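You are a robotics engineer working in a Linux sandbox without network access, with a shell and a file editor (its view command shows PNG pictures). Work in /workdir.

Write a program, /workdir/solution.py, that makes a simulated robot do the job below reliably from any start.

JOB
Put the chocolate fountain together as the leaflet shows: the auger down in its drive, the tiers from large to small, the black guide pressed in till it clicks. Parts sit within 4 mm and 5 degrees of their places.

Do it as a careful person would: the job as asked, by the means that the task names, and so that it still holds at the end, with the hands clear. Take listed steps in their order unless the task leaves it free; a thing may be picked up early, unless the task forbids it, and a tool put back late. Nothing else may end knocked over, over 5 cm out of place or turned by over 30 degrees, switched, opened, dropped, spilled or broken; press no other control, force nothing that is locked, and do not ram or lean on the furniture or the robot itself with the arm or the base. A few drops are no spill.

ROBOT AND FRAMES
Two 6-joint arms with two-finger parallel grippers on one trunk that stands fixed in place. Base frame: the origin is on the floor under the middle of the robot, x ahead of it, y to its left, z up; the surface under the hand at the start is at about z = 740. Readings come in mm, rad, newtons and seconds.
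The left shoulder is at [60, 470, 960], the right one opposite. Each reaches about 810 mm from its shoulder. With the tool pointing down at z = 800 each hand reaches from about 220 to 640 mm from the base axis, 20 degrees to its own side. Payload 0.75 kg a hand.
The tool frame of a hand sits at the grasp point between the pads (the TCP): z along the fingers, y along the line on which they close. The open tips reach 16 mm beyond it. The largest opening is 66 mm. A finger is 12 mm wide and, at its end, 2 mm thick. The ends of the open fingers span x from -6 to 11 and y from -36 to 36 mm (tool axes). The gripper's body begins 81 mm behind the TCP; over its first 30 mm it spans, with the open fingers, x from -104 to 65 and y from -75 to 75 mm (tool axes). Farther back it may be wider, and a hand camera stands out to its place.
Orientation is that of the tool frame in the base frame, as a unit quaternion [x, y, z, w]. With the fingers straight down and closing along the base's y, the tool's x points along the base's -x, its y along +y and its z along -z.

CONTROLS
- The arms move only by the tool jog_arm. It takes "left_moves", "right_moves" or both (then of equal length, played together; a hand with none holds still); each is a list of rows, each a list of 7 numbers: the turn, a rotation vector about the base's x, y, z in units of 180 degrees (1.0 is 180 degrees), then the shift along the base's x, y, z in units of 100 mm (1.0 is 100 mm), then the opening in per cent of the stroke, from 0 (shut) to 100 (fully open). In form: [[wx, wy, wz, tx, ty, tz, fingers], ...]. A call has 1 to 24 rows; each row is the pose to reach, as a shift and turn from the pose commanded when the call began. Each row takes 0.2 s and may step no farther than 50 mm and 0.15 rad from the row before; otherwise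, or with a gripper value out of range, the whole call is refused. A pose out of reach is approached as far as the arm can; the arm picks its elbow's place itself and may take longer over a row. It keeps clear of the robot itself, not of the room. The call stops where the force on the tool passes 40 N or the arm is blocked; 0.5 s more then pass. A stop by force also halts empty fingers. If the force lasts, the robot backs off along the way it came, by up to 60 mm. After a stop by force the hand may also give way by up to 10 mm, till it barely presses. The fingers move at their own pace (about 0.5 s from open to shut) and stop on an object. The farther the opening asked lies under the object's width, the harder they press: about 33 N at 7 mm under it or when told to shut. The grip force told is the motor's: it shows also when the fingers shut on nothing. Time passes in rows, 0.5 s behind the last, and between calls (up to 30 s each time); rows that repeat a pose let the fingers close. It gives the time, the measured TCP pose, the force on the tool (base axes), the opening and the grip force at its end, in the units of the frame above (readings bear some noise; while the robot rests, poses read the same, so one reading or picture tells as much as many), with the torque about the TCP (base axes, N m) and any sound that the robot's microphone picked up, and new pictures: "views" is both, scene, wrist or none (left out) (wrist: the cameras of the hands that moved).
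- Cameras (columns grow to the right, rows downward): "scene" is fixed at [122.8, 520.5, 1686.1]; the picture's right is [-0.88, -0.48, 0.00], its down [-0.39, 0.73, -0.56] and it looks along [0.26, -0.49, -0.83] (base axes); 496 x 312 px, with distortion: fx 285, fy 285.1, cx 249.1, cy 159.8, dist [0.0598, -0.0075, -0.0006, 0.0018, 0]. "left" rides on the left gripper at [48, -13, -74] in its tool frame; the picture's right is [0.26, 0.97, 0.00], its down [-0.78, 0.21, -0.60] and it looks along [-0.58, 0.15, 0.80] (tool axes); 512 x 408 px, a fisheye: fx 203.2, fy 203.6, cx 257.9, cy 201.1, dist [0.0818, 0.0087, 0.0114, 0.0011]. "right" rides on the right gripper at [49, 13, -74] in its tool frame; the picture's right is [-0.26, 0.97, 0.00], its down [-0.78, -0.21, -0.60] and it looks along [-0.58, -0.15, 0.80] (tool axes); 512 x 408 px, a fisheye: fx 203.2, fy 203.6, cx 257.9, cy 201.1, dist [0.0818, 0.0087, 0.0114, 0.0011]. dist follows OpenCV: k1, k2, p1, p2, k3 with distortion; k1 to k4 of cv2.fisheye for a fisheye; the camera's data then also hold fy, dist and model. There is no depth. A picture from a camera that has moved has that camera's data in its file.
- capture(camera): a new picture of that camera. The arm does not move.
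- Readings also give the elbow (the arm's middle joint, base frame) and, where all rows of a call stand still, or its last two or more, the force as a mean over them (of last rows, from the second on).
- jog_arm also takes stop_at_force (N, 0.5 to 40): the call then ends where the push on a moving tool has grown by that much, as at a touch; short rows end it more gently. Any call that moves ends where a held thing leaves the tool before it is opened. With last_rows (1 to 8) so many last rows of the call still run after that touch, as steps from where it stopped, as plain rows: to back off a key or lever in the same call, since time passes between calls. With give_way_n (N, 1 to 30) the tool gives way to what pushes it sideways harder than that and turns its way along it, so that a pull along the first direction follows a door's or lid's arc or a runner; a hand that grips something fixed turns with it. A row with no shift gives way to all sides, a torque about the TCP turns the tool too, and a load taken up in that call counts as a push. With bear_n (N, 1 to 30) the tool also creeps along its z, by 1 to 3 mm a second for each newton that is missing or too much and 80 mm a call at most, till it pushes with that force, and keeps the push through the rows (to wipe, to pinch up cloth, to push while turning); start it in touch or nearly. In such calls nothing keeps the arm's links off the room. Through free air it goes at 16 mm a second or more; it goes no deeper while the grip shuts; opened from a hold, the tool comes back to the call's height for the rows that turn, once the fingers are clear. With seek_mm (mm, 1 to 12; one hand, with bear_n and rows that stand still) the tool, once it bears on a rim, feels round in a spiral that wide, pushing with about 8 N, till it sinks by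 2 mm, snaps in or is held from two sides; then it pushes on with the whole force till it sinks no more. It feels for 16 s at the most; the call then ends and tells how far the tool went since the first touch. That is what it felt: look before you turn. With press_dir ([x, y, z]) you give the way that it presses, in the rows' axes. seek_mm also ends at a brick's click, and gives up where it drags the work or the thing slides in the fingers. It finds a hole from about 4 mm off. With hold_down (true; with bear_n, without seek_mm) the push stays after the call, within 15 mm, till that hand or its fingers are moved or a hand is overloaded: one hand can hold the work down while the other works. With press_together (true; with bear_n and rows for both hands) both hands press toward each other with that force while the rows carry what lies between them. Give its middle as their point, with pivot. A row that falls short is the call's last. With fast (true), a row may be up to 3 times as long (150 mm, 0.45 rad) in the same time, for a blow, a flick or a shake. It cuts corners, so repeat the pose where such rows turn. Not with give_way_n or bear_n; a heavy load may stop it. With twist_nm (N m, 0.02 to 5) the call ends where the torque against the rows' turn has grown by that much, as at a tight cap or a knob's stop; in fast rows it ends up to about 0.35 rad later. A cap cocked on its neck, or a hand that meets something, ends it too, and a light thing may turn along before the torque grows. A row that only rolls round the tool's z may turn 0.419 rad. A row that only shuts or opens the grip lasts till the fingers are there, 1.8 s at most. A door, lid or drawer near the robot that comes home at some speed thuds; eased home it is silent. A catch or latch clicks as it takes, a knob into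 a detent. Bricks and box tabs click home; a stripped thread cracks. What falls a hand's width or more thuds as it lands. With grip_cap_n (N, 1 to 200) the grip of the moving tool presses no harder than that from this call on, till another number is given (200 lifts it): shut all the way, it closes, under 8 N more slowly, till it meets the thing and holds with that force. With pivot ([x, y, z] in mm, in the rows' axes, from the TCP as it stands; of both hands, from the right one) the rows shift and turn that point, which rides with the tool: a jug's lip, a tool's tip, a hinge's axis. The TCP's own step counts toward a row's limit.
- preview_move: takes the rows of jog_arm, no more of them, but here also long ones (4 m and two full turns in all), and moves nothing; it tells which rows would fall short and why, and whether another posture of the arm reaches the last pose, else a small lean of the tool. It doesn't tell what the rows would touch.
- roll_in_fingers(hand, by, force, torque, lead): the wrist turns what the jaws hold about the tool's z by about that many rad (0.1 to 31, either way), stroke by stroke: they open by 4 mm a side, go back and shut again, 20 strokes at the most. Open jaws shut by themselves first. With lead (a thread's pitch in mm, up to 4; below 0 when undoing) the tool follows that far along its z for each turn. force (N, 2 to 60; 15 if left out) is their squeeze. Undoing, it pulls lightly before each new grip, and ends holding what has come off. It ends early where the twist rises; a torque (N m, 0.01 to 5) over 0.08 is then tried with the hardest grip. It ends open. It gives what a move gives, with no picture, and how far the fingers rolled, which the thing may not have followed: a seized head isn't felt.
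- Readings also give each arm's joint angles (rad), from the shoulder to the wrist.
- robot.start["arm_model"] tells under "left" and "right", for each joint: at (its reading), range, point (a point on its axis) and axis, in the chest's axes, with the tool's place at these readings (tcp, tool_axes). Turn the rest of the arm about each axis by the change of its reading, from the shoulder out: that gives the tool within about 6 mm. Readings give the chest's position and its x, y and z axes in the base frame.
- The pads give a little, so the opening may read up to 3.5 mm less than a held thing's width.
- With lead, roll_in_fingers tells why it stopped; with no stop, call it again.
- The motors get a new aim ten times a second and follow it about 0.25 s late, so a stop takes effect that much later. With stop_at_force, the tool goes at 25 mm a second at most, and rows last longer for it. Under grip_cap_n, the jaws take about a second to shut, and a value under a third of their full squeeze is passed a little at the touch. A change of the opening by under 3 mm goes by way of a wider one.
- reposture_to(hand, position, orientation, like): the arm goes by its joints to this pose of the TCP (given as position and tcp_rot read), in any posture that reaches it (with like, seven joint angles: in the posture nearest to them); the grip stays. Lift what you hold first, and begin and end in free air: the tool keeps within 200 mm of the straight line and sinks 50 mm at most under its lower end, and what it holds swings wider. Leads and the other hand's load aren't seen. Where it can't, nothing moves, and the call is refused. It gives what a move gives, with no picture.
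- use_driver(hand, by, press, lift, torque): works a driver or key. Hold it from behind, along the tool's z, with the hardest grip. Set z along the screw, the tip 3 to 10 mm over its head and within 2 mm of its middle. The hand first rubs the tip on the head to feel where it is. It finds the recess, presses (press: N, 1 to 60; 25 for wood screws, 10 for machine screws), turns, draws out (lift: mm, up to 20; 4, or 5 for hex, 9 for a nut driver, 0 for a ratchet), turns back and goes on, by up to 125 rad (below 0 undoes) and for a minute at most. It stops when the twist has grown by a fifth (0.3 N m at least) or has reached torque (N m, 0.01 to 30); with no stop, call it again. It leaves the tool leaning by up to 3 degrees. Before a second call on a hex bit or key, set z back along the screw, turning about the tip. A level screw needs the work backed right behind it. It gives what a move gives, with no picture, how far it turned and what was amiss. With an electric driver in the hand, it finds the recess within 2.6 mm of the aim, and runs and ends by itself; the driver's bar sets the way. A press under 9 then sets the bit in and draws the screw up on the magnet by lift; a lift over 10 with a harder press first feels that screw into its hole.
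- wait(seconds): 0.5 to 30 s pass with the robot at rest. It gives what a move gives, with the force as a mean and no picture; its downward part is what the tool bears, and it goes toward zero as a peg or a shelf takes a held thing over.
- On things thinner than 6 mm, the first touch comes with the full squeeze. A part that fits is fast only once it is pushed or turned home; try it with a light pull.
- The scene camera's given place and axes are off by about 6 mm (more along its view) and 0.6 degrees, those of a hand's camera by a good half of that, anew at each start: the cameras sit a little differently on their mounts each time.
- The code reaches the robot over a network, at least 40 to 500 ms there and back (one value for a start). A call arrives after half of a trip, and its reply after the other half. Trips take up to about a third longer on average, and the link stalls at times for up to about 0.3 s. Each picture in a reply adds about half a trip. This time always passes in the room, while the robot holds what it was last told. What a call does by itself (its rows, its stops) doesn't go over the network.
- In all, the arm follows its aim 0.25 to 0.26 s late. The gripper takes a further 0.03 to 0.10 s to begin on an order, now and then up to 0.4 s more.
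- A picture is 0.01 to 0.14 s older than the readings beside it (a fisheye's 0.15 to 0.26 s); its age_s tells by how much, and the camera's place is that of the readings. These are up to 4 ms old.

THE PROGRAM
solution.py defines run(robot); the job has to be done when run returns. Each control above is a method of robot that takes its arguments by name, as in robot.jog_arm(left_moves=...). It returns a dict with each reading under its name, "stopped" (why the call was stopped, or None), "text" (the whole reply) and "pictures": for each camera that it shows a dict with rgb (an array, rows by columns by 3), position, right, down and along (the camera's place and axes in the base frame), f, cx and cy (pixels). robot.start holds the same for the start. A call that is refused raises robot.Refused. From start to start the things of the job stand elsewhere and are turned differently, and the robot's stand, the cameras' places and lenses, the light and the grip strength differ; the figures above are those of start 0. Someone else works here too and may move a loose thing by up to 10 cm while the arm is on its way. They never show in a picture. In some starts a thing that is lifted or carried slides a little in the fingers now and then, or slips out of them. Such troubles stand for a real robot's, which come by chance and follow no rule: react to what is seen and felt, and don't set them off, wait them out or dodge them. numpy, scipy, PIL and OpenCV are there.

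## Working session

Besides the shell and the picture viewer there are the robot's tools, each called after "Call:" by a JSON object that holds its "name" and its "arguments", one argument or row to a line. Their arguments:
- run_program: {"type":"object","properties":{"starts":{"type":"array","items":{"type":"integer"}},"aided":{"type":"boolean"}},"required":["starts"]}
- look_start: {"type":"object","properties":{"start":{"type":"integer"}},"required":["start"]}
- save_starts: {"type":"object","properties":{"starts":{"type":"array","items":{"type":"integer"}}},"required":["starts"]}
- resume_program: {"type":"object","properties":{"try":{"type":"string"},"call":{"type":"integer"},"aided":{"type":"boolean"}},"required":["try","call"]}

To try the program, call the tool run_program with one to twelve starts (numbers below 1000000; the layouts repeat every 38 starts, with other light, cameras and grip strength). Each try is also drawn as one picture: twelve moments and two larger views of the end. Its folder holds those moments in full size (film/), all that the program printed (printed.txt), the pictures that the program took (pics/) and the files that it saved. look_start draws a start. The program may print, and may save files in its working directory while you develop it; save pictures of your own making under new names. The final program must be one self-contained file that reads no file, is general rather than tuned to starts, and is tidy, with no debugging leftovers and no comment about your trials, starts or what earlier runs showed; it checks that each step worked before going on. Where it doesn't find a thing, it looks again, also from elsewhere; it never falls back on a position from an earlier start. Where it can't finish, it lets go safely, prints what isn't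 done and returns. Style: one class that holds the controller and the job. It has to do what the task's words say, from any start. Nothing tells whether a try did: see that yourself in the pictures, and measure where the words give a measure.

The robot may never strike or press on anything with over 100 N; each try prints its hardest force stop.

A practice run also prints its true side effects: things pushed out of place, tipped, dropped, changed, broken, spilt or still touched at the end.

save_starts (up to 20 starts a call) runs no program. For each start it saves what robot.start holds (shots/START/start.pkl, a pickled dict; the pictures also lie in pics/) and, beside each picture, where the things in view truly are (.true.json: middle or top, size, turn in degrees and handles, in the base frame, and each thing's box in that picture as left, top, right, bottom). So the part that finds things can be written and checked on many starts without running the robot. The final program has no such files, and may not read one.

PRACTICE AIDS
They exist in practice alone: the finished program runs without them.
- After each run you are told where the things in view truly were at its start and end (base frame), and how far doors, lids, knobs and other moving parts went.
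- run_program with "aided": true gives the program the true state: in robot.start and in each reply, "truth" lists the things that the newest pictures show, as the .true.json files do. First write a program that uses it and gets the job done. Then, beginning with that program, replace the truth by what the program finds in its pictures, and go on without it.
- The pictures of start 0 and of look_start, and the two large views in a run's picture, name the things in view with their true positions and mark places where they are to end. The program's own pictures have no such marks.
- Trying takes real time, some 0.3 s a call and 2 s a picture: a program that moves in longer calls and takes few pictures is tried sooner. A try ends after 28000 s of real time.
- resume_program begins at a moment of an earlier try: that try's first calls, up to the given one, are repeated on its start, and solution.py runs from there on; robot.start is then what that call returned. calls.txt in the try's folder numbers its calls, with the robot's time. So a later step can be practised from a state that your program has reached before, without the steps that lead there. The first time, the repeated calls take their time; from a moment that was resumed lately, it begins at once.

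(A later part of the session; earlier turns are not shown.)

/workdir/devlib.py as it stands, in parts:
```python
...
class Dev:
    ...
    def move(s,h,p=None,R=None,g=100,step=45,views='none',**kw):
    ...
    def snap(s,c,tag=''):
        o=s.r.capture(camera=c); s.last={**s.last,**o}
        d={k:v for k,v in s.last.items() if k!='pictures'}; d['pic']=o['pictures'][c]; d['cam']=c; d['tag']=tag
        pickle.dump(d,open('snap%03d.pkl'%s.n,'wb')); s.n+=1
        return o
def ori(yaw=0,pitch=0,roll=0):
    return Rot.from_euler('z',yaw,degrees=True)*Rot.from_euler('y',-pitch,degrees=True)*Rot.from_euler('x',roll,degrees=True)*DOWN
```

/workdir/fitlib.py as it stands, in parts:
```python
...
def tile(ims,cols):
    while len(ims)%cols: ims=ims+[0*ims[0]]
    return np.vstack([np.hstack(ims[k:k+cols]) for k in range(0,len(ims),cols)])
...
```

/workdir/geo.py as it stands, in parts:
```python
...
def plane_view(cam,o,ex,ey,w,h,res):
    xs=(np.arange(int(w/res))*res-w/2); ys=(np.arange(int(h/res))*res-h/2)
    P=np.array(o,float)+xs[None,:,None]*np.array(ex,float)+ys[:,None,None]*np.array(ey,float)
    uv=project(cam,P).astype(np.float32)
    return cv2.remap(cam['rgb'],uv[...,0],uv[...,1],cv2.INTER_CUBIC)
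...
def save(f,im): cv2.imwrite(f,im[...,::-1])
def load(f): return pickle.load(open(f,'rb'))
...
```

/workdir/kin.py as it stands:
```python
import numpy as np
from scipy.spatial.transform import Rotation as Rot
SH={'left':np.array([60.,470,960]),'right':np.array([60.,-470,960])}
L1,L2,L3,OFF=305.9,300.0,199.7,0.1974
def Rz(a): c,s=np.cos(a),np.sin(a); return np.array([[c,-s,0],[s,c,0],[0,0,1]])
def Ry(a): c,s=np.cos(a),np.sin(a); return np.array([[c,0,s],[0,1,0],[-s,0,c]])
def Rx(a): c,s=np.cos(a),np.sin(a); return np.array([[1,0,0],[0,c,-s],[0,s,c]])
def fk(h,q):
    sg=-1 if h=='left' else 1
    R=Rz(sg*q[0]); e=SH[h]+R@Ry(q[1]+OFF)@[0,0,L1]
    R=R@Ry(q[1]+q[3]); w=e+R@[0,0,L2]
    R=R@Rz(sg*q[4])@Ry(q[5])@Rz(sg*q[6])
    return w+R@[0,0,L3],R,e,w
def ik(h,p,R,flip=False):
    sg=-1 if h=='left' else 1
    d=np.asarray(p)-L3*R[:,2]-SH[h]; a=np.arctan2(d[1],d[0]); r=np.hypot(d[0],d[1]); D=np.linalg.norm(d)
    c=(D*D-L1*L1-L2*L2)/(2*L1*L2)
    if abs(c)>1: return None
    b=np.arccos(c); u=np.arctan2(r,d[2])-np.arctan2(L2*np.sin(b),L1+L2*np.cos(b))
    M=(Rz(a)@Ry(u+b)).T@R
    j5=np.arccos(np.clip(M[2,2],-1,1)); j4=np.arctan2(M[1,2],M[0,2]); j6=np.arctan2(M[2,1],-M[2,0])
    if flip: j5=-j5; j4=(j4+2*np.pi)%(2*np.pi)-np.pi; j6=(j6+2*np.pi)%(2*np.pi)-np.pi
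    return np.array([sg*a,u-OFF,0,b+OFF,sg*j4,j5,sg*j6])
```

```bash
cd /workdir; head -30 runs/007_start4/printed.txt; python3 - <<'E'
from geo import *; from fitlib import *
ims=[load(f'runs/007_start4/snap{i:03d}.pkl')['pic']['rgb'] for i in [0,1,2,3,5,9]]
ims=[(255*(i/255.)**.55).astype(np.uint8) for i in ims]
save('v/a.png',cv2.resize(tile(ims,3),None,fx=1.25,fy=1.25,interpolation=cv2.INTER_CUBIC))
E
```

```text
65.9 65.9 0.2
44.0 44.0 0.1
22.0 22.0 0.1
0.0 0.0 16.6
[0. 0. 0.] [-0.1 -0.5 -1.4] [0. 0. 0.] [-0.9, -0.6, 2.6] 33.6
[0. 0. 0.] [-0.3 -0.4 -1.7] [0.15 0.11 0.07] [0.1, -0.9, 2.3] 34.5
[1.5 0.  0. ] [-0.1 -0.5 -1.8] [ 0.08  0.08 -0.11] [1.0, 0.3, 1.8] 35.3
[3. 0. 0.] [-0.6 -0.6 -5.2] [ 0.31  0.27 -0.16] [-3.1, 1.9, 0.4] 36.2
[4.5 0.  0. ] [-0.7 -1.  -6.4] [ 0.4   0.35 -0.27] [-3.5, 2.8, -0.1] 37.1
[6. 0. 0.] [ 0.7 -1.1 -6.5] [ 0.4   0.35 -0.27] [-4.3, 2.9, -0.3] 37.9
[7.5 0.  0. ] [ 1.4 -1.6 -6.2] [ 0.4   0.35 -0.27] [-4.7, 3.3, -0.8] 38.8
[9. 0. 0.] [ 2.5 -1.6 -6. ] [ 0.3   0.38 -0.32] [-3.6, 3.4, -0.7] 39.6
[7.5 0.  0. ] [ 2.7 -1.6 -6.1] [ 0.27  0.45 -0.2 ] [-1.7, 2.2, 1.3] 40.5
[6. 0. 0.] [ 3.  -1.3 -6.1] [ 0.36  0.42 -0.14] [-1.5, 0.6, 0.8] 41.4
[4.5 0.  0. ] [ 2.9 -1.4 -6.2] [0.41 0.4  0.  ] [0.3, 0.7, 1.3] 42.2
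[3. 0. 0.] [ 1.9 -1.  -7.9] [0.46 0.55 0.02] [3.0, -1.3, 1.1] 43.1
[1.5 0.  0. ] [ 0.5 -1.  -9.8] [ 0.59  0.77 -0.08] [2.9, -1.9, 0.9] 44.1
[0. 0. 0.] [ -1.7  -0.7 -13. ] [ 0.77  0.98 -0.03] [2.8, -3.5, 0.1] 45.0
[-1.5  0.   0. ] [ -3.5  -0.9 -15. ] [ 0.95  1.03 -0.09] [4.2, -2.3, 0.8] 45.9
[-3.  0.  0.] [ -5.4  -0.9 -16.9] [1.05 1.16 0.07] [3.2, -2.9, 0.3] 46.9
[-4.5  0.   0. ] [ -7.   -0.8 -18.8] [ 1.18  1.38 -0.03] [3.5, -2.8, -0.6] 47.7
[-6.  0.  0.] [ -7.6  -1.1 -19.4] [ 1.18  1.38 -0.03] [4.5, -4.1, -1.3] 48.7
[-4.5  0.   0. ] [ -7.9  -1.2 -19.4] [ 1.23  1.37 -0.13] [3.6, -3.2, -0.6] 49.5
[-3.  0.  0.] [ -8.3  -1.6 -19.4] [ 1.26  1.3  -0.25] [0.3, -1.3, -1.2] 50.4
[-1.5  0.   0. ] [ -7.8  -1.3 -19. ] [ 1.17  1.33 -0.31] [-1.4, 0.9, -1.7] 51.3
[0. 0. 0.] [ -5.9  -1.2 -16.3] [ 1.09  1.09 -0.3 ] [-2.1, 1.6, -2.2] 52.1
[0.  1.5 0. ] [ -5.4  -1.  -15.8] [ 0.94  1.14 -0.26] [-1.1, 1.8, -0.7] 53.2
[0. 3. 0.] [ -4.8  -0.2 -15.8] [ 0.99  1.12 -0.35] [2.2, -2.6, -0.8] 54.1
[0.  4.5 0. ] [ -3.4   1.6 -16.1] [ 1.09  1.09 -0.3 ] [2.5, -2.5, 0.3] 54.9
[0. 6. 0.] [ -3.5   2.1 -16.6] [ 0.97  1.24 -0.28] [3.3, -3.1, -1.0] 55.8
```

View /workdir/v/a.png

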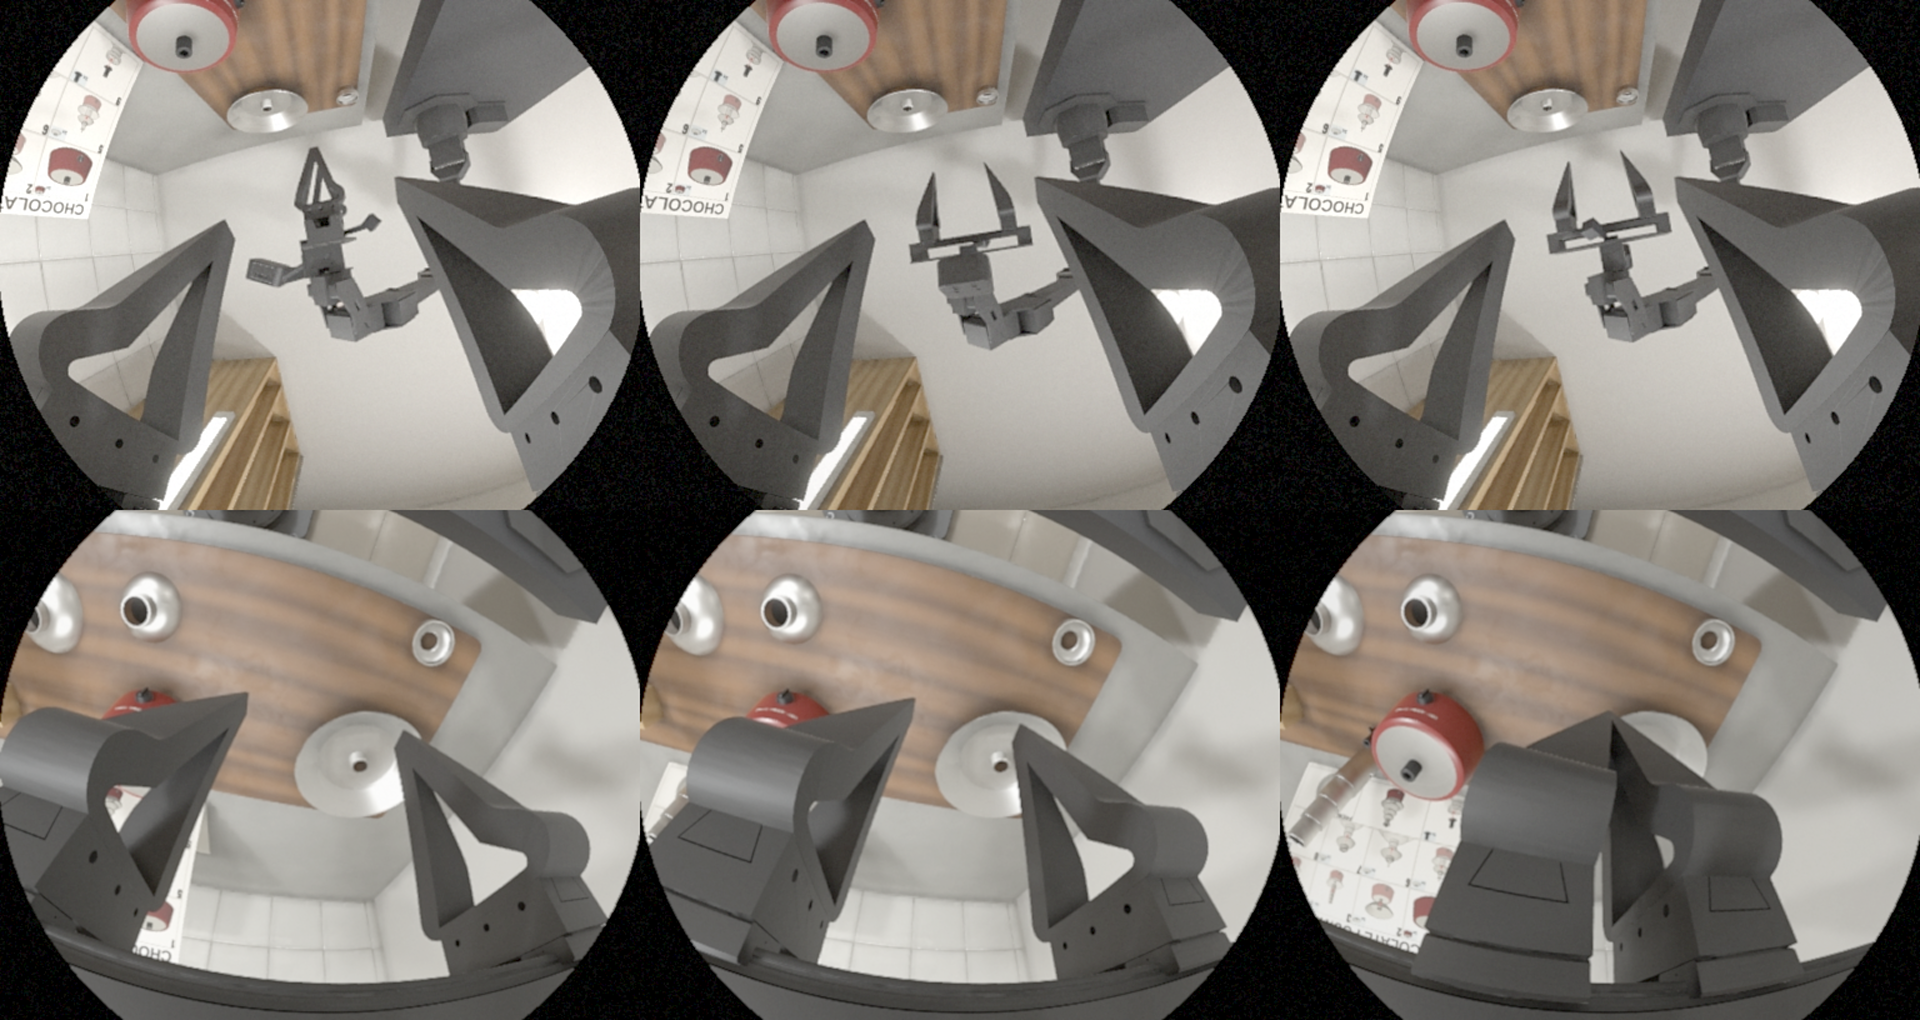

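```bash
cd /workdir; python3 - <<'E'
from geo import *; from fitlib import *
ims=[]
for i,ax in [(0,0),(2,1)]:
    d=load(f'runs/007_start4/snap{i:03d}.pkl'); R=Rot.from_quat(d['left_tcp_rot']).as_matrix(); p=np.array(d['left_position'])
    im=plane_view(d['pic'],p-100*R[:,2],R[:,ax],R[:,2],300,300,0.4); im=(255*(im/255.)**.55).astype(np.uint8)
    for k in range(0,751,50): cv2.line(im,(k+25,0),(k+25,750),(255,0,0) if k==350 else (0,160,0),1); cv2.line(im,(0,k+25),(750,k+25),(255,0,0) if k==600 else (0,160,0),1)
    ims.append(im)
save('v/a.png',tile(ims,2))
E
cat > solution.py <<'E'
import sys; sys.path.insert(0,'/workdir')
from devlib import *
from kin import *
def run(robot):
    d=Dev(robot); h='left'; log=[]
    o=robot.preview_move(left_moves=[[0,0,0,5,0,0,100]]); print(o)
    d.move('right',[300,-300,1100],ori())
    R=ori(-38,57); p=np.array([517,103,1000.])
    o=robot.reposture_to(hand=h,position=list(p),orientation=list(R.as_quat())); print(o['text'])
    q=ik(h,p,R.as_matrix()); print(q); qc=q.copy()
    def go(qs):
        nonlocal qc
        p0,R0=fk(h,qc)[:2]; rows=[]
        for q1 in qs:
            p1,R1=fk(h,q1)[:2]; rows.append(list(Rot.from_matrix(R1@R0.T).as_rotvec()/np.pi)+list((p1-p0)/100)+[100])
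        d.last=robot.jog_arm(left_moves=rows); qc=qs[-1].copy()
        log.append((qc.copy(),np.array(d.last['left_joint angles']),d.last['left_wrist_force'],d.last['left_position'],d.last['left_tcp_rot']))
    go([q]); go([q])
    for j in [0,1,3,4,5,6]:
        for s in [1]*8+[-1]*16+[1]*12+[-1]*4:
            q1=qc.copy(); q1[j]+=s*(0.004 if j<4 else 0.008); go([q1])
    pickle.dump(log,open('log.pkl','wb'))
E
```

```text
(no output)
```

Call:
{"name": "run_program", "arguments": {
  "starts": [4]
}}

```text
start 4: the program ran to its end; ended at 216 s after 245 calls; force stops 0; side effects: none; picture: runs/008_start4/film.png
truly, at the start (base frame, mm): fountain base middle [517.0, 103.0, 802.0], turned -90.0 degrees; fountain basin middle [489.0, 417.0, 773.0], turned -139.0 degrees; fountain column middle [608.0, -52.0, 846.0], turned 167.0 degrees; fountain auger middle [510.0, -212.0, 861.0], turned -90.0 degrees; large tier middle [353.0, -225.0, 775.0], turned 169.0 degrees; middle tier middle [359.0, -64.0, 772.0], turned 2.0 degrees; small tier middle [339.0, 97.0, 771.0], turned -83.0 degrees; fountain crown middle [291.0, 436.0, 768.0], turned 74.0 degrees; auger guide middle [543.0, -13.0, 771.0], turned -18.0 degrees; walnut serving board middle [438.0, 104.0, 747.0], turned -90.0 degrees; auger holder middle [510.0, -212.0, 776.0], turned -90.0 degrees
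truly, at the end (base frame, mm): fountain base middle [517.0, 103.0, 802.0], turned -90.0 degrees; fountain basin middle [489.0, 417.0, 773.0], turned -139.0 degrees; fountain column middle [608.0, -52.0, 846.0], turned 167.0 degrees; fountain auger middle [510.0, -212.0, 861.0], turned -90.0 degrees; large tier middle [353.0, -225.0, 775.0], turned 169.0 degrees; middle tier middle [359.0, -64.0, 772.0], turned 2.0 degrees; small tier middle [339.0, 97.0, 771.0], turned -83.0 degrees; fountain crown middle [291.0, 436.0, 768.0], turned 74.0 degrees; auger guide middle [543.0, -13.0, 771.0], turned -18.0 degrees; walnut serving board middle [438.0, 104.0, 747.0], turned -90.0 degrees; fountain leaflet middle [757.0, -27.0, 873.0], turned -89.0 degrees; auger holder middle [510.0, -212.0, 776.0], turned -90.0 degrees
{'stopped': None, 'text': 'left hand would fall short: row 1 (row 1: the arm is stretched; short by 348.0 mm and 0.0 rad; no clear posture reaches the last pose from here)', 'left hand would fall short': 'row 1 (row 1: the arm is stretched; short by 348.0 mm and 0.0 rad; no clear posture reaches the last pose from here)', 'pictures': {}}
t: 4.1
left_position: [516.7, 101.8, 974.5]
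left_tcp_rot: [0.29, 0.841, -0.15, 0.431]
left_wrist_force: [4.4, -4.3, -0.4]
left_wrist_torque: [0.08, 0.09, 0.02]
left_gripper_width: 65.9
left_finger_force: 0.0
left_joint angles: [0.682, 0.337, 0.0, 1.691, -0.079, 0.168, 0.089]
left_elbow: [179.9, 372.0, 1222.9]
right_position: [305.2, -298.3, 1101.5]
right_tcp_rot: [0.001, 1.0, -0.001, -0.005]
right_wrist_force: [3.9, 2.0, 2.9]
right_wrist_torque: [-0.05, 0.15, 0.01]
right_gripper_width: 65.9
right_finger_force: 0.1
right_joint angles: [0.607, -0.185, 0.0, 1.637, 0.005, 1.7, 0.609]
right_elbow: [62.9, -468.0, 1266.1]
chest position: [0.0, 0.0, 960.0]
chest axes: [[1.0, 0.0, 0.0], [0.0, 1.0, 0.0], [0.0, 0.0, 1.0]]
[ 0.68195898  0.29332438  0.          1.6927629  -0.09785529  0.16150724
  0.1067938 ]
```

View /workdir/v/a.png

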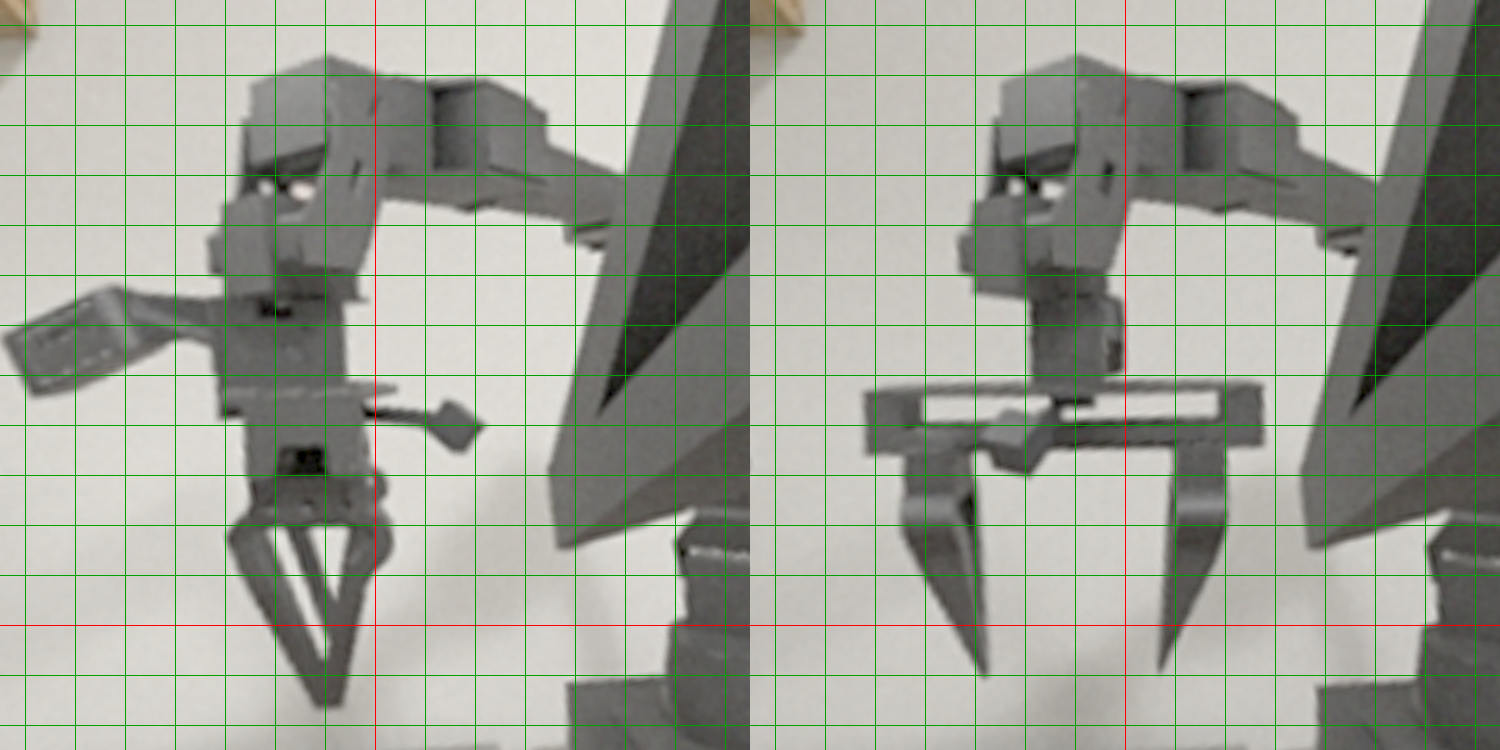

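```bash
cd /workdir
python3 - <<'E'
import pickle,numpy as np
np.set_printoptions(linewidth=200,suppress=True)
L=pickle.load(open('runs/008_start4/log.pkl','rb'))
qc=np.array([l[0] for l in L]); q=np.array([l[1] for l in L])
for k,j in enumerate([0,1,3,4,5,6]):
    s=slice(1+40*k,42+40*k)
    print('joint',j); print(' cmd ',((qc[s,j]-qc[0,j])*1000).round().astype(int)); print(' read',((q[s,j]-qc[0,j])*1000).round().astype(int))
    print(' others',((q[s][[0,-1]]-qc[0])*1000).round().astype(int).tolist())
E
```

```text
joint 0
 cmd  [  0   4   8  12  16  20  24  28  32  28  24  20  16  12   8   4   0  -4  -8 -12 -16 -20 -24 -28 -32 -28 -24 -20 -16 -12  -8  -4   0   4   8  12  16  12   8   4   0]
 read [  0   4   7  13  16  20  21  25  30  30  28  25  18  16  11   7   0  -3  -7 -10 -14 -19 -22 -26 -29 -29 -26 -22 -21 -15 -10  -7  -1   2   7   7  13  13  11   7   2]
 others [[0, 42, 0, 0, 19, 4, -18], [2, 30, 0, 5, -3, 2, 3]]
joint 1
 cmd  [  0   4   8  12  16  20  24  28  32  28  24  20  16  12   8   4   0  -4  -8 -12 -16 -20 -24 -28 -32 -28 -24 -20 -16 -12  -8  -4   0   4   8  12  16  12   8   4   0]
 read [30 30 30 30 30 30 30 30 32 33 33 33 33 33 33 33 33 32 32 32 28 25 19 14 12 12 12 11 11 11 11 11 11 12 12 18 19 21 21 21 21]
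 others [[2, 30, 0, 5, -3, 2, 3], [0, 21, 0, 5, 9, 6, -9]]
joint 3
 cmd  [  0   4   8  12  16  20  24  28  32  28  24  20  16  12   8   4   0  -4  -8 -12 -16 -20 -24 -28 -32 -28 -24 -20 -16 -12  -8  -4   0   4   8  12  16  12   8   4   0]
 read [  5   5   7   9  10  21  24  28  35  35  35  33  28  23  17  16  14   7   5   3   0 -12 -12 -14 -23 -23 -23 -21 -16 -14 -12  -4  -2   9  10  12  17  17  17  16  10]
 others [[0, 21, 0, 5, 9, 6, -9], [0, 19, 0, 10, -5, 7, 6]]
joint 4
 cmd  [  0   8  16  24  32  40  48  56  64  56  48  40  32  24  16   8   0  -8 -16 -24 -32 -40 -48 -56 -64 -56 -48 -40 -32 -24 -16  -8   0   8  16  24  32  24  16   8   0]
 read [ -5  21  28  28  28  74  37  79  70  63  65  44  23  47  39   0  -7 -12 -33 -14 -47 -36 -54 -19 -29 -78 -57 -56 -14 -10 -17  -7  -8  12  25  -8  28   7  28  11  19]
 others [[0, 19, 0, 10, -5, 7, 6], [2, 21, 0, 3, 19, 4, -21]]
joint 5
 cmd  [  0   8  16  24  32  40  48  56  64  56  48  40  32  24  16   8   0  -8 -16 -24 -32 -40 -48 -56 -64 -56 -48 -40 -32 -24 -16  -8   0   8  16  24  32  24  16   8   0]
 read [  4  13  14  32  40  37  42  49  67  68  56  44  44  32  32  21   7   4 -12 -19 -26 -31 -35 -47 -50 -54 -50 -45 -29 -26 -21 -10  -7   7   7  25  26  26  25  23  11]
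 others [[2, 21, 0, 3, 19, 4, -21], [0, 21, 0, 3, 16, 11, -18]]
joint 6
 cmd  [  0   8  16  24  32  40  48  56  64  56  48  40  32  24  16   8   0  -8 -16 -24 -32 -40 -48 -56 -64 -56 -48 -40 -32 -24 -16  -8   0   8  16  24  32  24  16   8   0]
 read [-18  12   1  22   1  29  57  50  71  27  34  40   1  13  34   3 -39 -37 -23 -49 -42 -44 -20 -51 -93 -83 -60 -44 -42 -23 -23  -2  -6  29  13  13  47  10  40  24  -9]
 others [[0, 21, 0, 3, 16, 11, -18], [0, 19, 0, 5, 5, 2, -9]]
```

```bash
cd /workdir
cat > solution.py <<'E'
import sys; sys.path.insert(0,'/workdir')
from devlib import *
from kin import *
def run(robot):
    d=Dev(robot); log=[]; rng=np.random.default_rng(int(abs(robot.start['left_position'][1])*10))
    for h,o,sg in [('left','right',1),('right','left',-1)]:
        R=ori(0,10); p=np.array([330,-sg*330,1100.])
        robot.reposture_to(hand=o,position=list(p),orientation=list(R.as_quat()))
        R=ori(0,20); p=np.array([380,sg*200,1080.]); qc=ik(h,p,R.as_matrix())
        d.last=robot.reposture_to(hand=h,position=list(p),orientation=list(R.as_quat()))
        def go(q1,tag):
            nonlocal qc
            n=max(2,int(np.ceil(np.abs(q1-qc).max()/0.05))); path=[qc+(q1-qc)*(i+1)/n for i in range(n)]
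            for k in range(0,n,24):
                p0,R0=fk(h,qc)[:2]; rows=[]
                for q in path[k:k+24]:
                    p1,R1=fk(h,q)[:2]; rows.append(list(Rot.from_matrix(R1@R0.T).as_rotvec()/np.pi)+list((p1-p0)/100)+[100])
                d.last=robot.jog_arm(**{h+'_moves':rows},fast=False); qc=q.copy()
            bad=[k for k in d.last if 'reach' in k]
            if bad: print(bad,d.last[bad[0]])
            log.append(dict(h=h,tag=tag,qc=qc.copy(),q=np.array(d.last[h+'_joint angles']),F=d.last[h+'_wrist_force'],T=d.last[h+'_wrist_torque']))
        n=0
        while n<11:
            p=np.array([rng.uniform(330,600),sg*rng.uniform(-20,420),rng.uniform(1030,1120)]); v=p-SH[h]
            R=ori(np.degrees(np.arctan2(v[1],v[0]))+rng.uniform(-45,45),rng.uniform(0,50),rng.uniform(-10,10)); q=ik(h,p,R.as_matrix())
            if q is None or q[5]<0.4 or q[3]<0.5 or abs(q[4])>1.3: continue
            if min(fk(h,qc+(q-qc)*t)[0][2] for t in np.linspace(0,1,10))<1020: continue
            e=np.array([.03,.07,0,.05,.05,.05,.05]); s=rng.choice([-1,1],7)
            try:
                go(q-s*e,'move'); go(q,s); d.snap(h,s); go(q+s*e,'move'); go(q,-s); 
                if n%3==0: d.snap(h,-s)
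            except robot.Refused as ex: print(ex)
            n+=1
    pickle.dump(log,open('log.pkl','wb'))
E
sed -i 's/max()\/0.05))/max()\/0.035))/' solution.py
```

```text
(no output)
```

Call:
{"name": "run_program", "arguments": {
  "starts": [4,12,20],
  "aided": true
}}

```text
start 4: the program ran to its end; ended at 214 s after 131 calls; force stops 0; side effects: none; picture: runs/009_start4/film.png
truly, at the start (base frame, mm): fountain base middle [517.0, 103.0, 802.0], turned -90.0 degrees; fountain basin middle [489.0, 417.0, 773.0], turned -139.0 degrees; fountain column middle [608.0, -52.0, 846.0], turned 167.0 degrees; fountain auger middle [510.0, -212.0, 861.0], turned -90.0 degrees; large tier middle [353.0, -225.0, 775.0], turned 169.0 degrees; middle tier middle [359.0, -64.0, 772.0], turned 2.0 degrees; small tier middle [339.0, 97.0, 771.0], turned -83.0 degrees; fountain crown middle [291.0, 436.0, 768.0], turned 74.0 degrees; auger guide middle [543.0, -13.0, 771.0], turned -18.0 degrees; walnut serving board middle [438.0, 104.0, 747.0], turned -90.0 degrees; auger holder middle [510.0, -212.0, 776.0], turned -90.0 degrees
truly, at the end (base frame, mm): fountain base middle [517.0, 103.0, 802.0], turned -90.0 degrees; fountain basin middle [489.0, 417.0, 773.0], turned -139.0 degrees; fountain column middle [608.0, -52.0, 846.0], turned 167.0 degrees; fountain auger middle [510.0, -212.0, 861.0], turned -90.0 degrees; large tier middle [353.0, -225.0, 775.0], turned 169.0 degrees; middle tier middle [359.0, -64.0, 772.0], turned 2.0 degrees; small tier middle [339.0, 97.0, 771.0], turned -83.0 degrees; fountain crown middle [291.0, 436.0, 768.0], turned 74.0 degrees; auger guide middle [543.0, -13.0, 771.0], turned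 -18.0 degrees; auger holder middle [510.0, -212.0, 776.0], turned -90.0 degrees; walnut serving board middle [438.0, 104.0, 747.0], turned -90.0 degrees

start 12: the program ran to its end; ended at 205 s after 132 calls; force stops 0; side effects: none; picture: runs/009_start12/film.png
truly, at the start (base frame, mm): fountain base middle [519.0, 133.0, 802.0], turned -90.0 degrees; fountain basin middle [490.0, 348.0, 773.0], turned -90.0 degrees; fountain column middle [562.0, -54.0, 846.0], turned -37.0 degrees; fountain auger middle [513.0, -182.0, 861.0], turned -90.0 degrees; large tier middle [370.0, -258.0, 775.0], turned 73.0 degrees; middle tier middle [385.0, -50.0, 772.0], turned -87.0 degrees; small tier middle [296.0, 274.0, 771.0], turned -59.0 degrees; fountain crown middle [343.0, 435.0, 768.0], turned 26.0 degrees; auger guide middle [521.0, 14.0, 771.0], turned -159.0 degrees; walnut serving board middle [439.0, 133.0, 747.0], turned -90.0 degrees; auger holder middle [513.0, -182.0, 776.0], turned -90.0 degrees
truly, at the end (base frame, mm): fountain base middle [519.0, 133.0, 802.0], turned -90.0 degrees; fountain basin middle [490.0, 348.0, 773.0], turned -90.0 degrees; fountain column middle [562.0, -54.0, 846.0], turned -37.0 degrees; fountain auger middle [513.0, -182.0, 861.0], turned -90.0 degrees; large tier middle [370.0, -258.0, 775.0], turned 73.0 degrees; middle tier middle [385.0, -50.0, 772.0], turned -87.0 degrees; small tier middle [296.0, 274.0, 771.0], turned -59.0 degrees; fountain crown middle [343.0, 435.0, 768.0], turned 26.0 degrees; auger guide middle [521.0, 14.0, 771.0], turned -159.0 degrees; auger holder middle [513.0, -182.0, 776.0], turned -90.0 degrees; walnut serving board middle [439.0, 133.0, 747.0],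 turned -90.0 degrees

start 20: the program ran to its end; ended at 219 s after 136 calls; force stops 0; side effects: none; picture: runs/009_start20/film.png
truly, at the start (base frame, mm): fountain base middle [520.0, 129.0, 802.0], turned -89.0 degrees; fountain basin middle [521.0, 367.0, 773.0], turned -163.0 degrees; fountain column middle [499.0, -1.0, 846.0], turned -61.0 degrees; fountain auger middle [522.0, -186.0, 861.0], turned -89.0 degrees; large tier middle [333.0, -266.0, 775.0], turned 157.0 degrees; middle tier middle [334.0, -56.0, 772.0], turned -61.0 degrees; small tier middle [303.0, 256.0, 771.0], turned -171.0 degrees; fountain crown middle [281.0, 369.0, 768.0], turned -8.0 degrees; auger guide middle [396.0, 77.0, 771.0], turned 61.0 degrees; auger holder middle [522.0, -186.0, 776.0], turned -89.0 degrees; walnut serving board middle [440.0, 127.0, 747.0], turned -89.0 degrees
truly, at the end (base frame, mm): fountain base middle [520.0, 129.0, 802.0], turned -89.0 degrees; fountain basin middle [521.0, 367.0, 773.0], turned -163.0 degrees; fountain column middle [499.0, -1.0, 846.0], turned -61.0 degrees; fountain auger middle [522.0, -186.0, 861.0], turned -89.0 degrees; large tier middle [333.0, -266.0, 775.0], turned 157.0 degrees; middle tier middle [334.0, -56.0, 772.0], turned -61.0 degrees; small tier middle [303.0, 256.0, 771.0], turned -171.0 degrees; fountain crown middle [281.0, 369.0, 768.0], turned -8.0 degrees; auger guide middle [396.0, 77.0, 771.0], turned 61.0 degrees; auger holder middle [522.0, -186.0, 776.0], turned -89.0 degrees; walnut serving board middle [440.0, 127.0, 747.0], turned -89.0 degrees
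```

```bash
cd /workdir; cat > play.py <<'E'
import pickle,numpy as np
from kin import *
np.set_printoptions(linewidth=200,suppress=True,precision=2)
def frames(h,q):
    sg=-1 if h=='left' else 1
    R0=Rz(sg*q[0]); R1=R0@Ry(q[1]); e=SH[h]+R1@[60,0,300]; R2=R0@Ry(q[1]+q[3]); w=e+R2@[0,0,300]
    R3=R2@Rz(sg*q[4]); R4=R3@Ry(q[5]); R5=R4@Rz(sg*q[6])
    piv=np.array([SH[h],SH[h],e,w,w,w]); ax=np.array([sg*R0[:,2],R0[:,1],R0[:,1],sg*R2[:,2],R3[:,1],sg*R5[:,2]])
    com=np.array([SH[h]+R1@[21,0,227],e+R2@[0,0,187],w+R5@[-8,0,85]])
    return piv,ax,com,w+R5@[0,0,199.7]
def grav(h,q):
    piv,ax,com,p=frames(h,q); m=np.array([0.79,0.74,0.72]); first=[0,0,1,2,2,2]
    return np.array([sum(ax[j]@np.cross(com[k]-piv[j],[0,0,-9.81e-3*m[k]]) for k in range(first[j],3)) for j in range(6)])
if __name__=='__main__':
  for st in [4,12,20]:
    L=pickle.load(open(f'runs/009_start{st}/log.pkl','rb')); I=[0,1,3,4,5,6]
    for h in ['left','right']:
        l=[x for x in L if x['h']==h and not isinstance(x['tag'],str)]
        E=np.array([(x['q']-x['qc'])[I] for x in l])*1000; S=np.array([x['tag'][I] for x in l]); G=np.array([grav(h,x['q']) for x in l])
        tau=[]
        for x in l:
            piv,ax,com,p=frames(h,x['q']); tau.append([ax[j]@(np.cross((p-piv[j])/1000,x['F'])+x['T']) for j in range(6)])
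        tau=np.array(tau)
        print(st,h)
        for j in range(6):
            A=np.c_[np.ones(len(l)),G[:,j],-S[:,j],-S[:,j]*np.abs(G[:,j])]; c=np.linalg.lstsq(A,E[:,j],rcond=None)[0]
            B=np.c_[E[:,j]/1000,G[:,j]]; k=np.linalg.lstsq(B,tau[:,j],rcond=None)[0]
            print('  ',j,c,'res %.1f'%(E[:,j]-A@c).std(),'G %.1f..%.1f'%(G[:,j].min(),G[:,j].max()),'kp',k,'%.2f'%(tau[:,j]-B@k).std())
E
python3 play.py
```

```text
4 left
   0 [-0.64  0.    2.55  0.  ] res 2.4 G 0.0..0.0 kp [-15.86   0.  ] 0.35
   1 [ 8.95  2.13 12.11  1.22] res 3.6 G 1.4..7.4 kp [-4.78  0.05] 0.59
   2 [-13.05   5.43  58.81 -13.36] res 6.3 G 3.5..3.9 kp [113.37  -0.2 ] 0.90
   3 [0.13 9.25 3.57 1.41] res 3.5 G -0.2..0.2 kp [1.13 0.04] 0.13
   4 [ 1.28  1.17  7.26 -9.9 ] res 4.0 G 0.1..0.4 kp [-17.62   0.01] 0.96
   5 [   0.15   77.91    4.32 -122.48] res 4.4 G -0.0..0.0 kp [1.81 0.28] 0.03
4 right
   0 [0.02 0.   2.95 0.  ] res 3.3 G 0.0..0.0 kp [30.85  0.  ] 0.26
   1 [ 4.2   2.98 11.82  1.05] res 2.6 G 1.8..7.7 kp [12.35 -0.02] 0.77
   2 [-68.08  20.13  18.61  -3.19] res 5.2 G 3.5..3.8 kp [102.02  -0.15] 0.98
   3 [-0.52 19.93  1.73 14.04] res 2.6 G -0.2..0.2 kp [-0.34 -0.04] 0.14
   4 [  4.66 -11.01   6.76  -3.65] res 4.7 G 0.1..0.3 kp [ 7.81 -0.21] 0.85
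   5 [ -1.55 319.3    3.3  -43.22] res 3.5 G -0.0..0.0 kp [ 1.33 -0.87] 0.02
12 left
   0 [-0.55  0.    1.73  0.  ] res 3.3 G 0.0..0.0 kp [-23.52   0.  ] 0.33
   1 [2.99 3.6  9.73 1.78] res 3.6 G 2.8..8.6 kp [10.96 -0.02] 1.17
   2 [-56.73  15.8   76.14 -18.45] res 7.3 G 3.5..3.9 kp [100.2   -0.03] 1.26
   3 [0.09 9.9  2.38 4.39] res 2.2 G -0.4..0.4 kp [31.15 -0.14] 0.16
   4 [ 3.04  2.88  8.17 -6.63] res 4.1 G 0.0..0.4 kp [21.98 -0.46] 1.28
   5 [  -0.05 -146.09    5.07 -759.35] res 4.1 G -0.0..0.0 kp [1.61 0.29] 0.02
12 right
   0 [-0.78  0.    2.23  0.  ] res 3.6 G 0.0..0.0 kp [52.14  0.  ] 0.33
   1 [3.8  3.16 9.14 1.88] res 3.8 G 2.8..8.2 kp [6.36 0.02] 0.55
   2 [ 55.91 -12.91  86.09 -20.63] res 5.6 G 3.7..3.9 kp [102.65  -0.17] 0.88
   3 [0.85 9.21 3.87 3.72] res 2.8 G -0.3..0.3 kp [2.47 0.13] 0.13
   4 [-3.24 16.26 -0.91 17.84] res 3.1 G 0.2..0.5 kp [29.41 -0.33] 0.87
   5 [  -1.72   79.79    4.54 -260.68] res 5.4 G -0.0..0.0 kp [ 2.74 -0.47] 0.03
20 left
   0 [1.93 0.   2.18 0.  ] res 2.2 G 0.0..0.0 kp [44.26  0.  ] 0.37
   1 [5.26 3.16 7.2  2.12] res 4.1 G 1.8..8.7 kp [26.83 -0.07] 0.63
   2 [ -4.9    2.26  58.75 -14.06] res 6.5 G 3.4..3.9 kp [70.56 -0.05] 0.95
   3 [ -2.03  10.66   6.65 -17.92] res 3.2 G -0.3..0.3 kp [-3.02  0.09] 0.12
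   4 [  3.13  -1.56   8.31 -14.82] res 4.0 G 0.0..0.4 kp [22.79 -0.28] 0.68
   5 [  1.75 170.15   1.62   1.27] res 4.3 G -0.0..0.0 kp [ 1.44 -0.81] 0.03
20 right
   0 [-0.89  0.    2.68  0.  ] res 3.1 G 0.0..0.0 kp [-16.36   0.  ] 0.24
   1 [ 8.52  2.03 10.56  1.28] res 3.5 G 2.8..7.1 kp [4.1  0.02] 0.57
   2 [-18.72   6.77 -27.98   9.86] res 6.4 G 3.3..3.9 kp [98.05 -0.16] 0.87
   3 [ 0.02 15.25  3.5   5.51] res 3.0 G -0.3..0.3 kp [ 2.55 -0.02] 0.14
   4 [ 2.39 -3.96  6.35 -6.96] res 3.7 G 0.1..0.4 kp [38.52 -0.37] 0.89
   5 [ -0.4  195.21   4.09  63.23] res 4.3 G -0.0..0.0 kp [ 0.92 -1.01] 0.02
```

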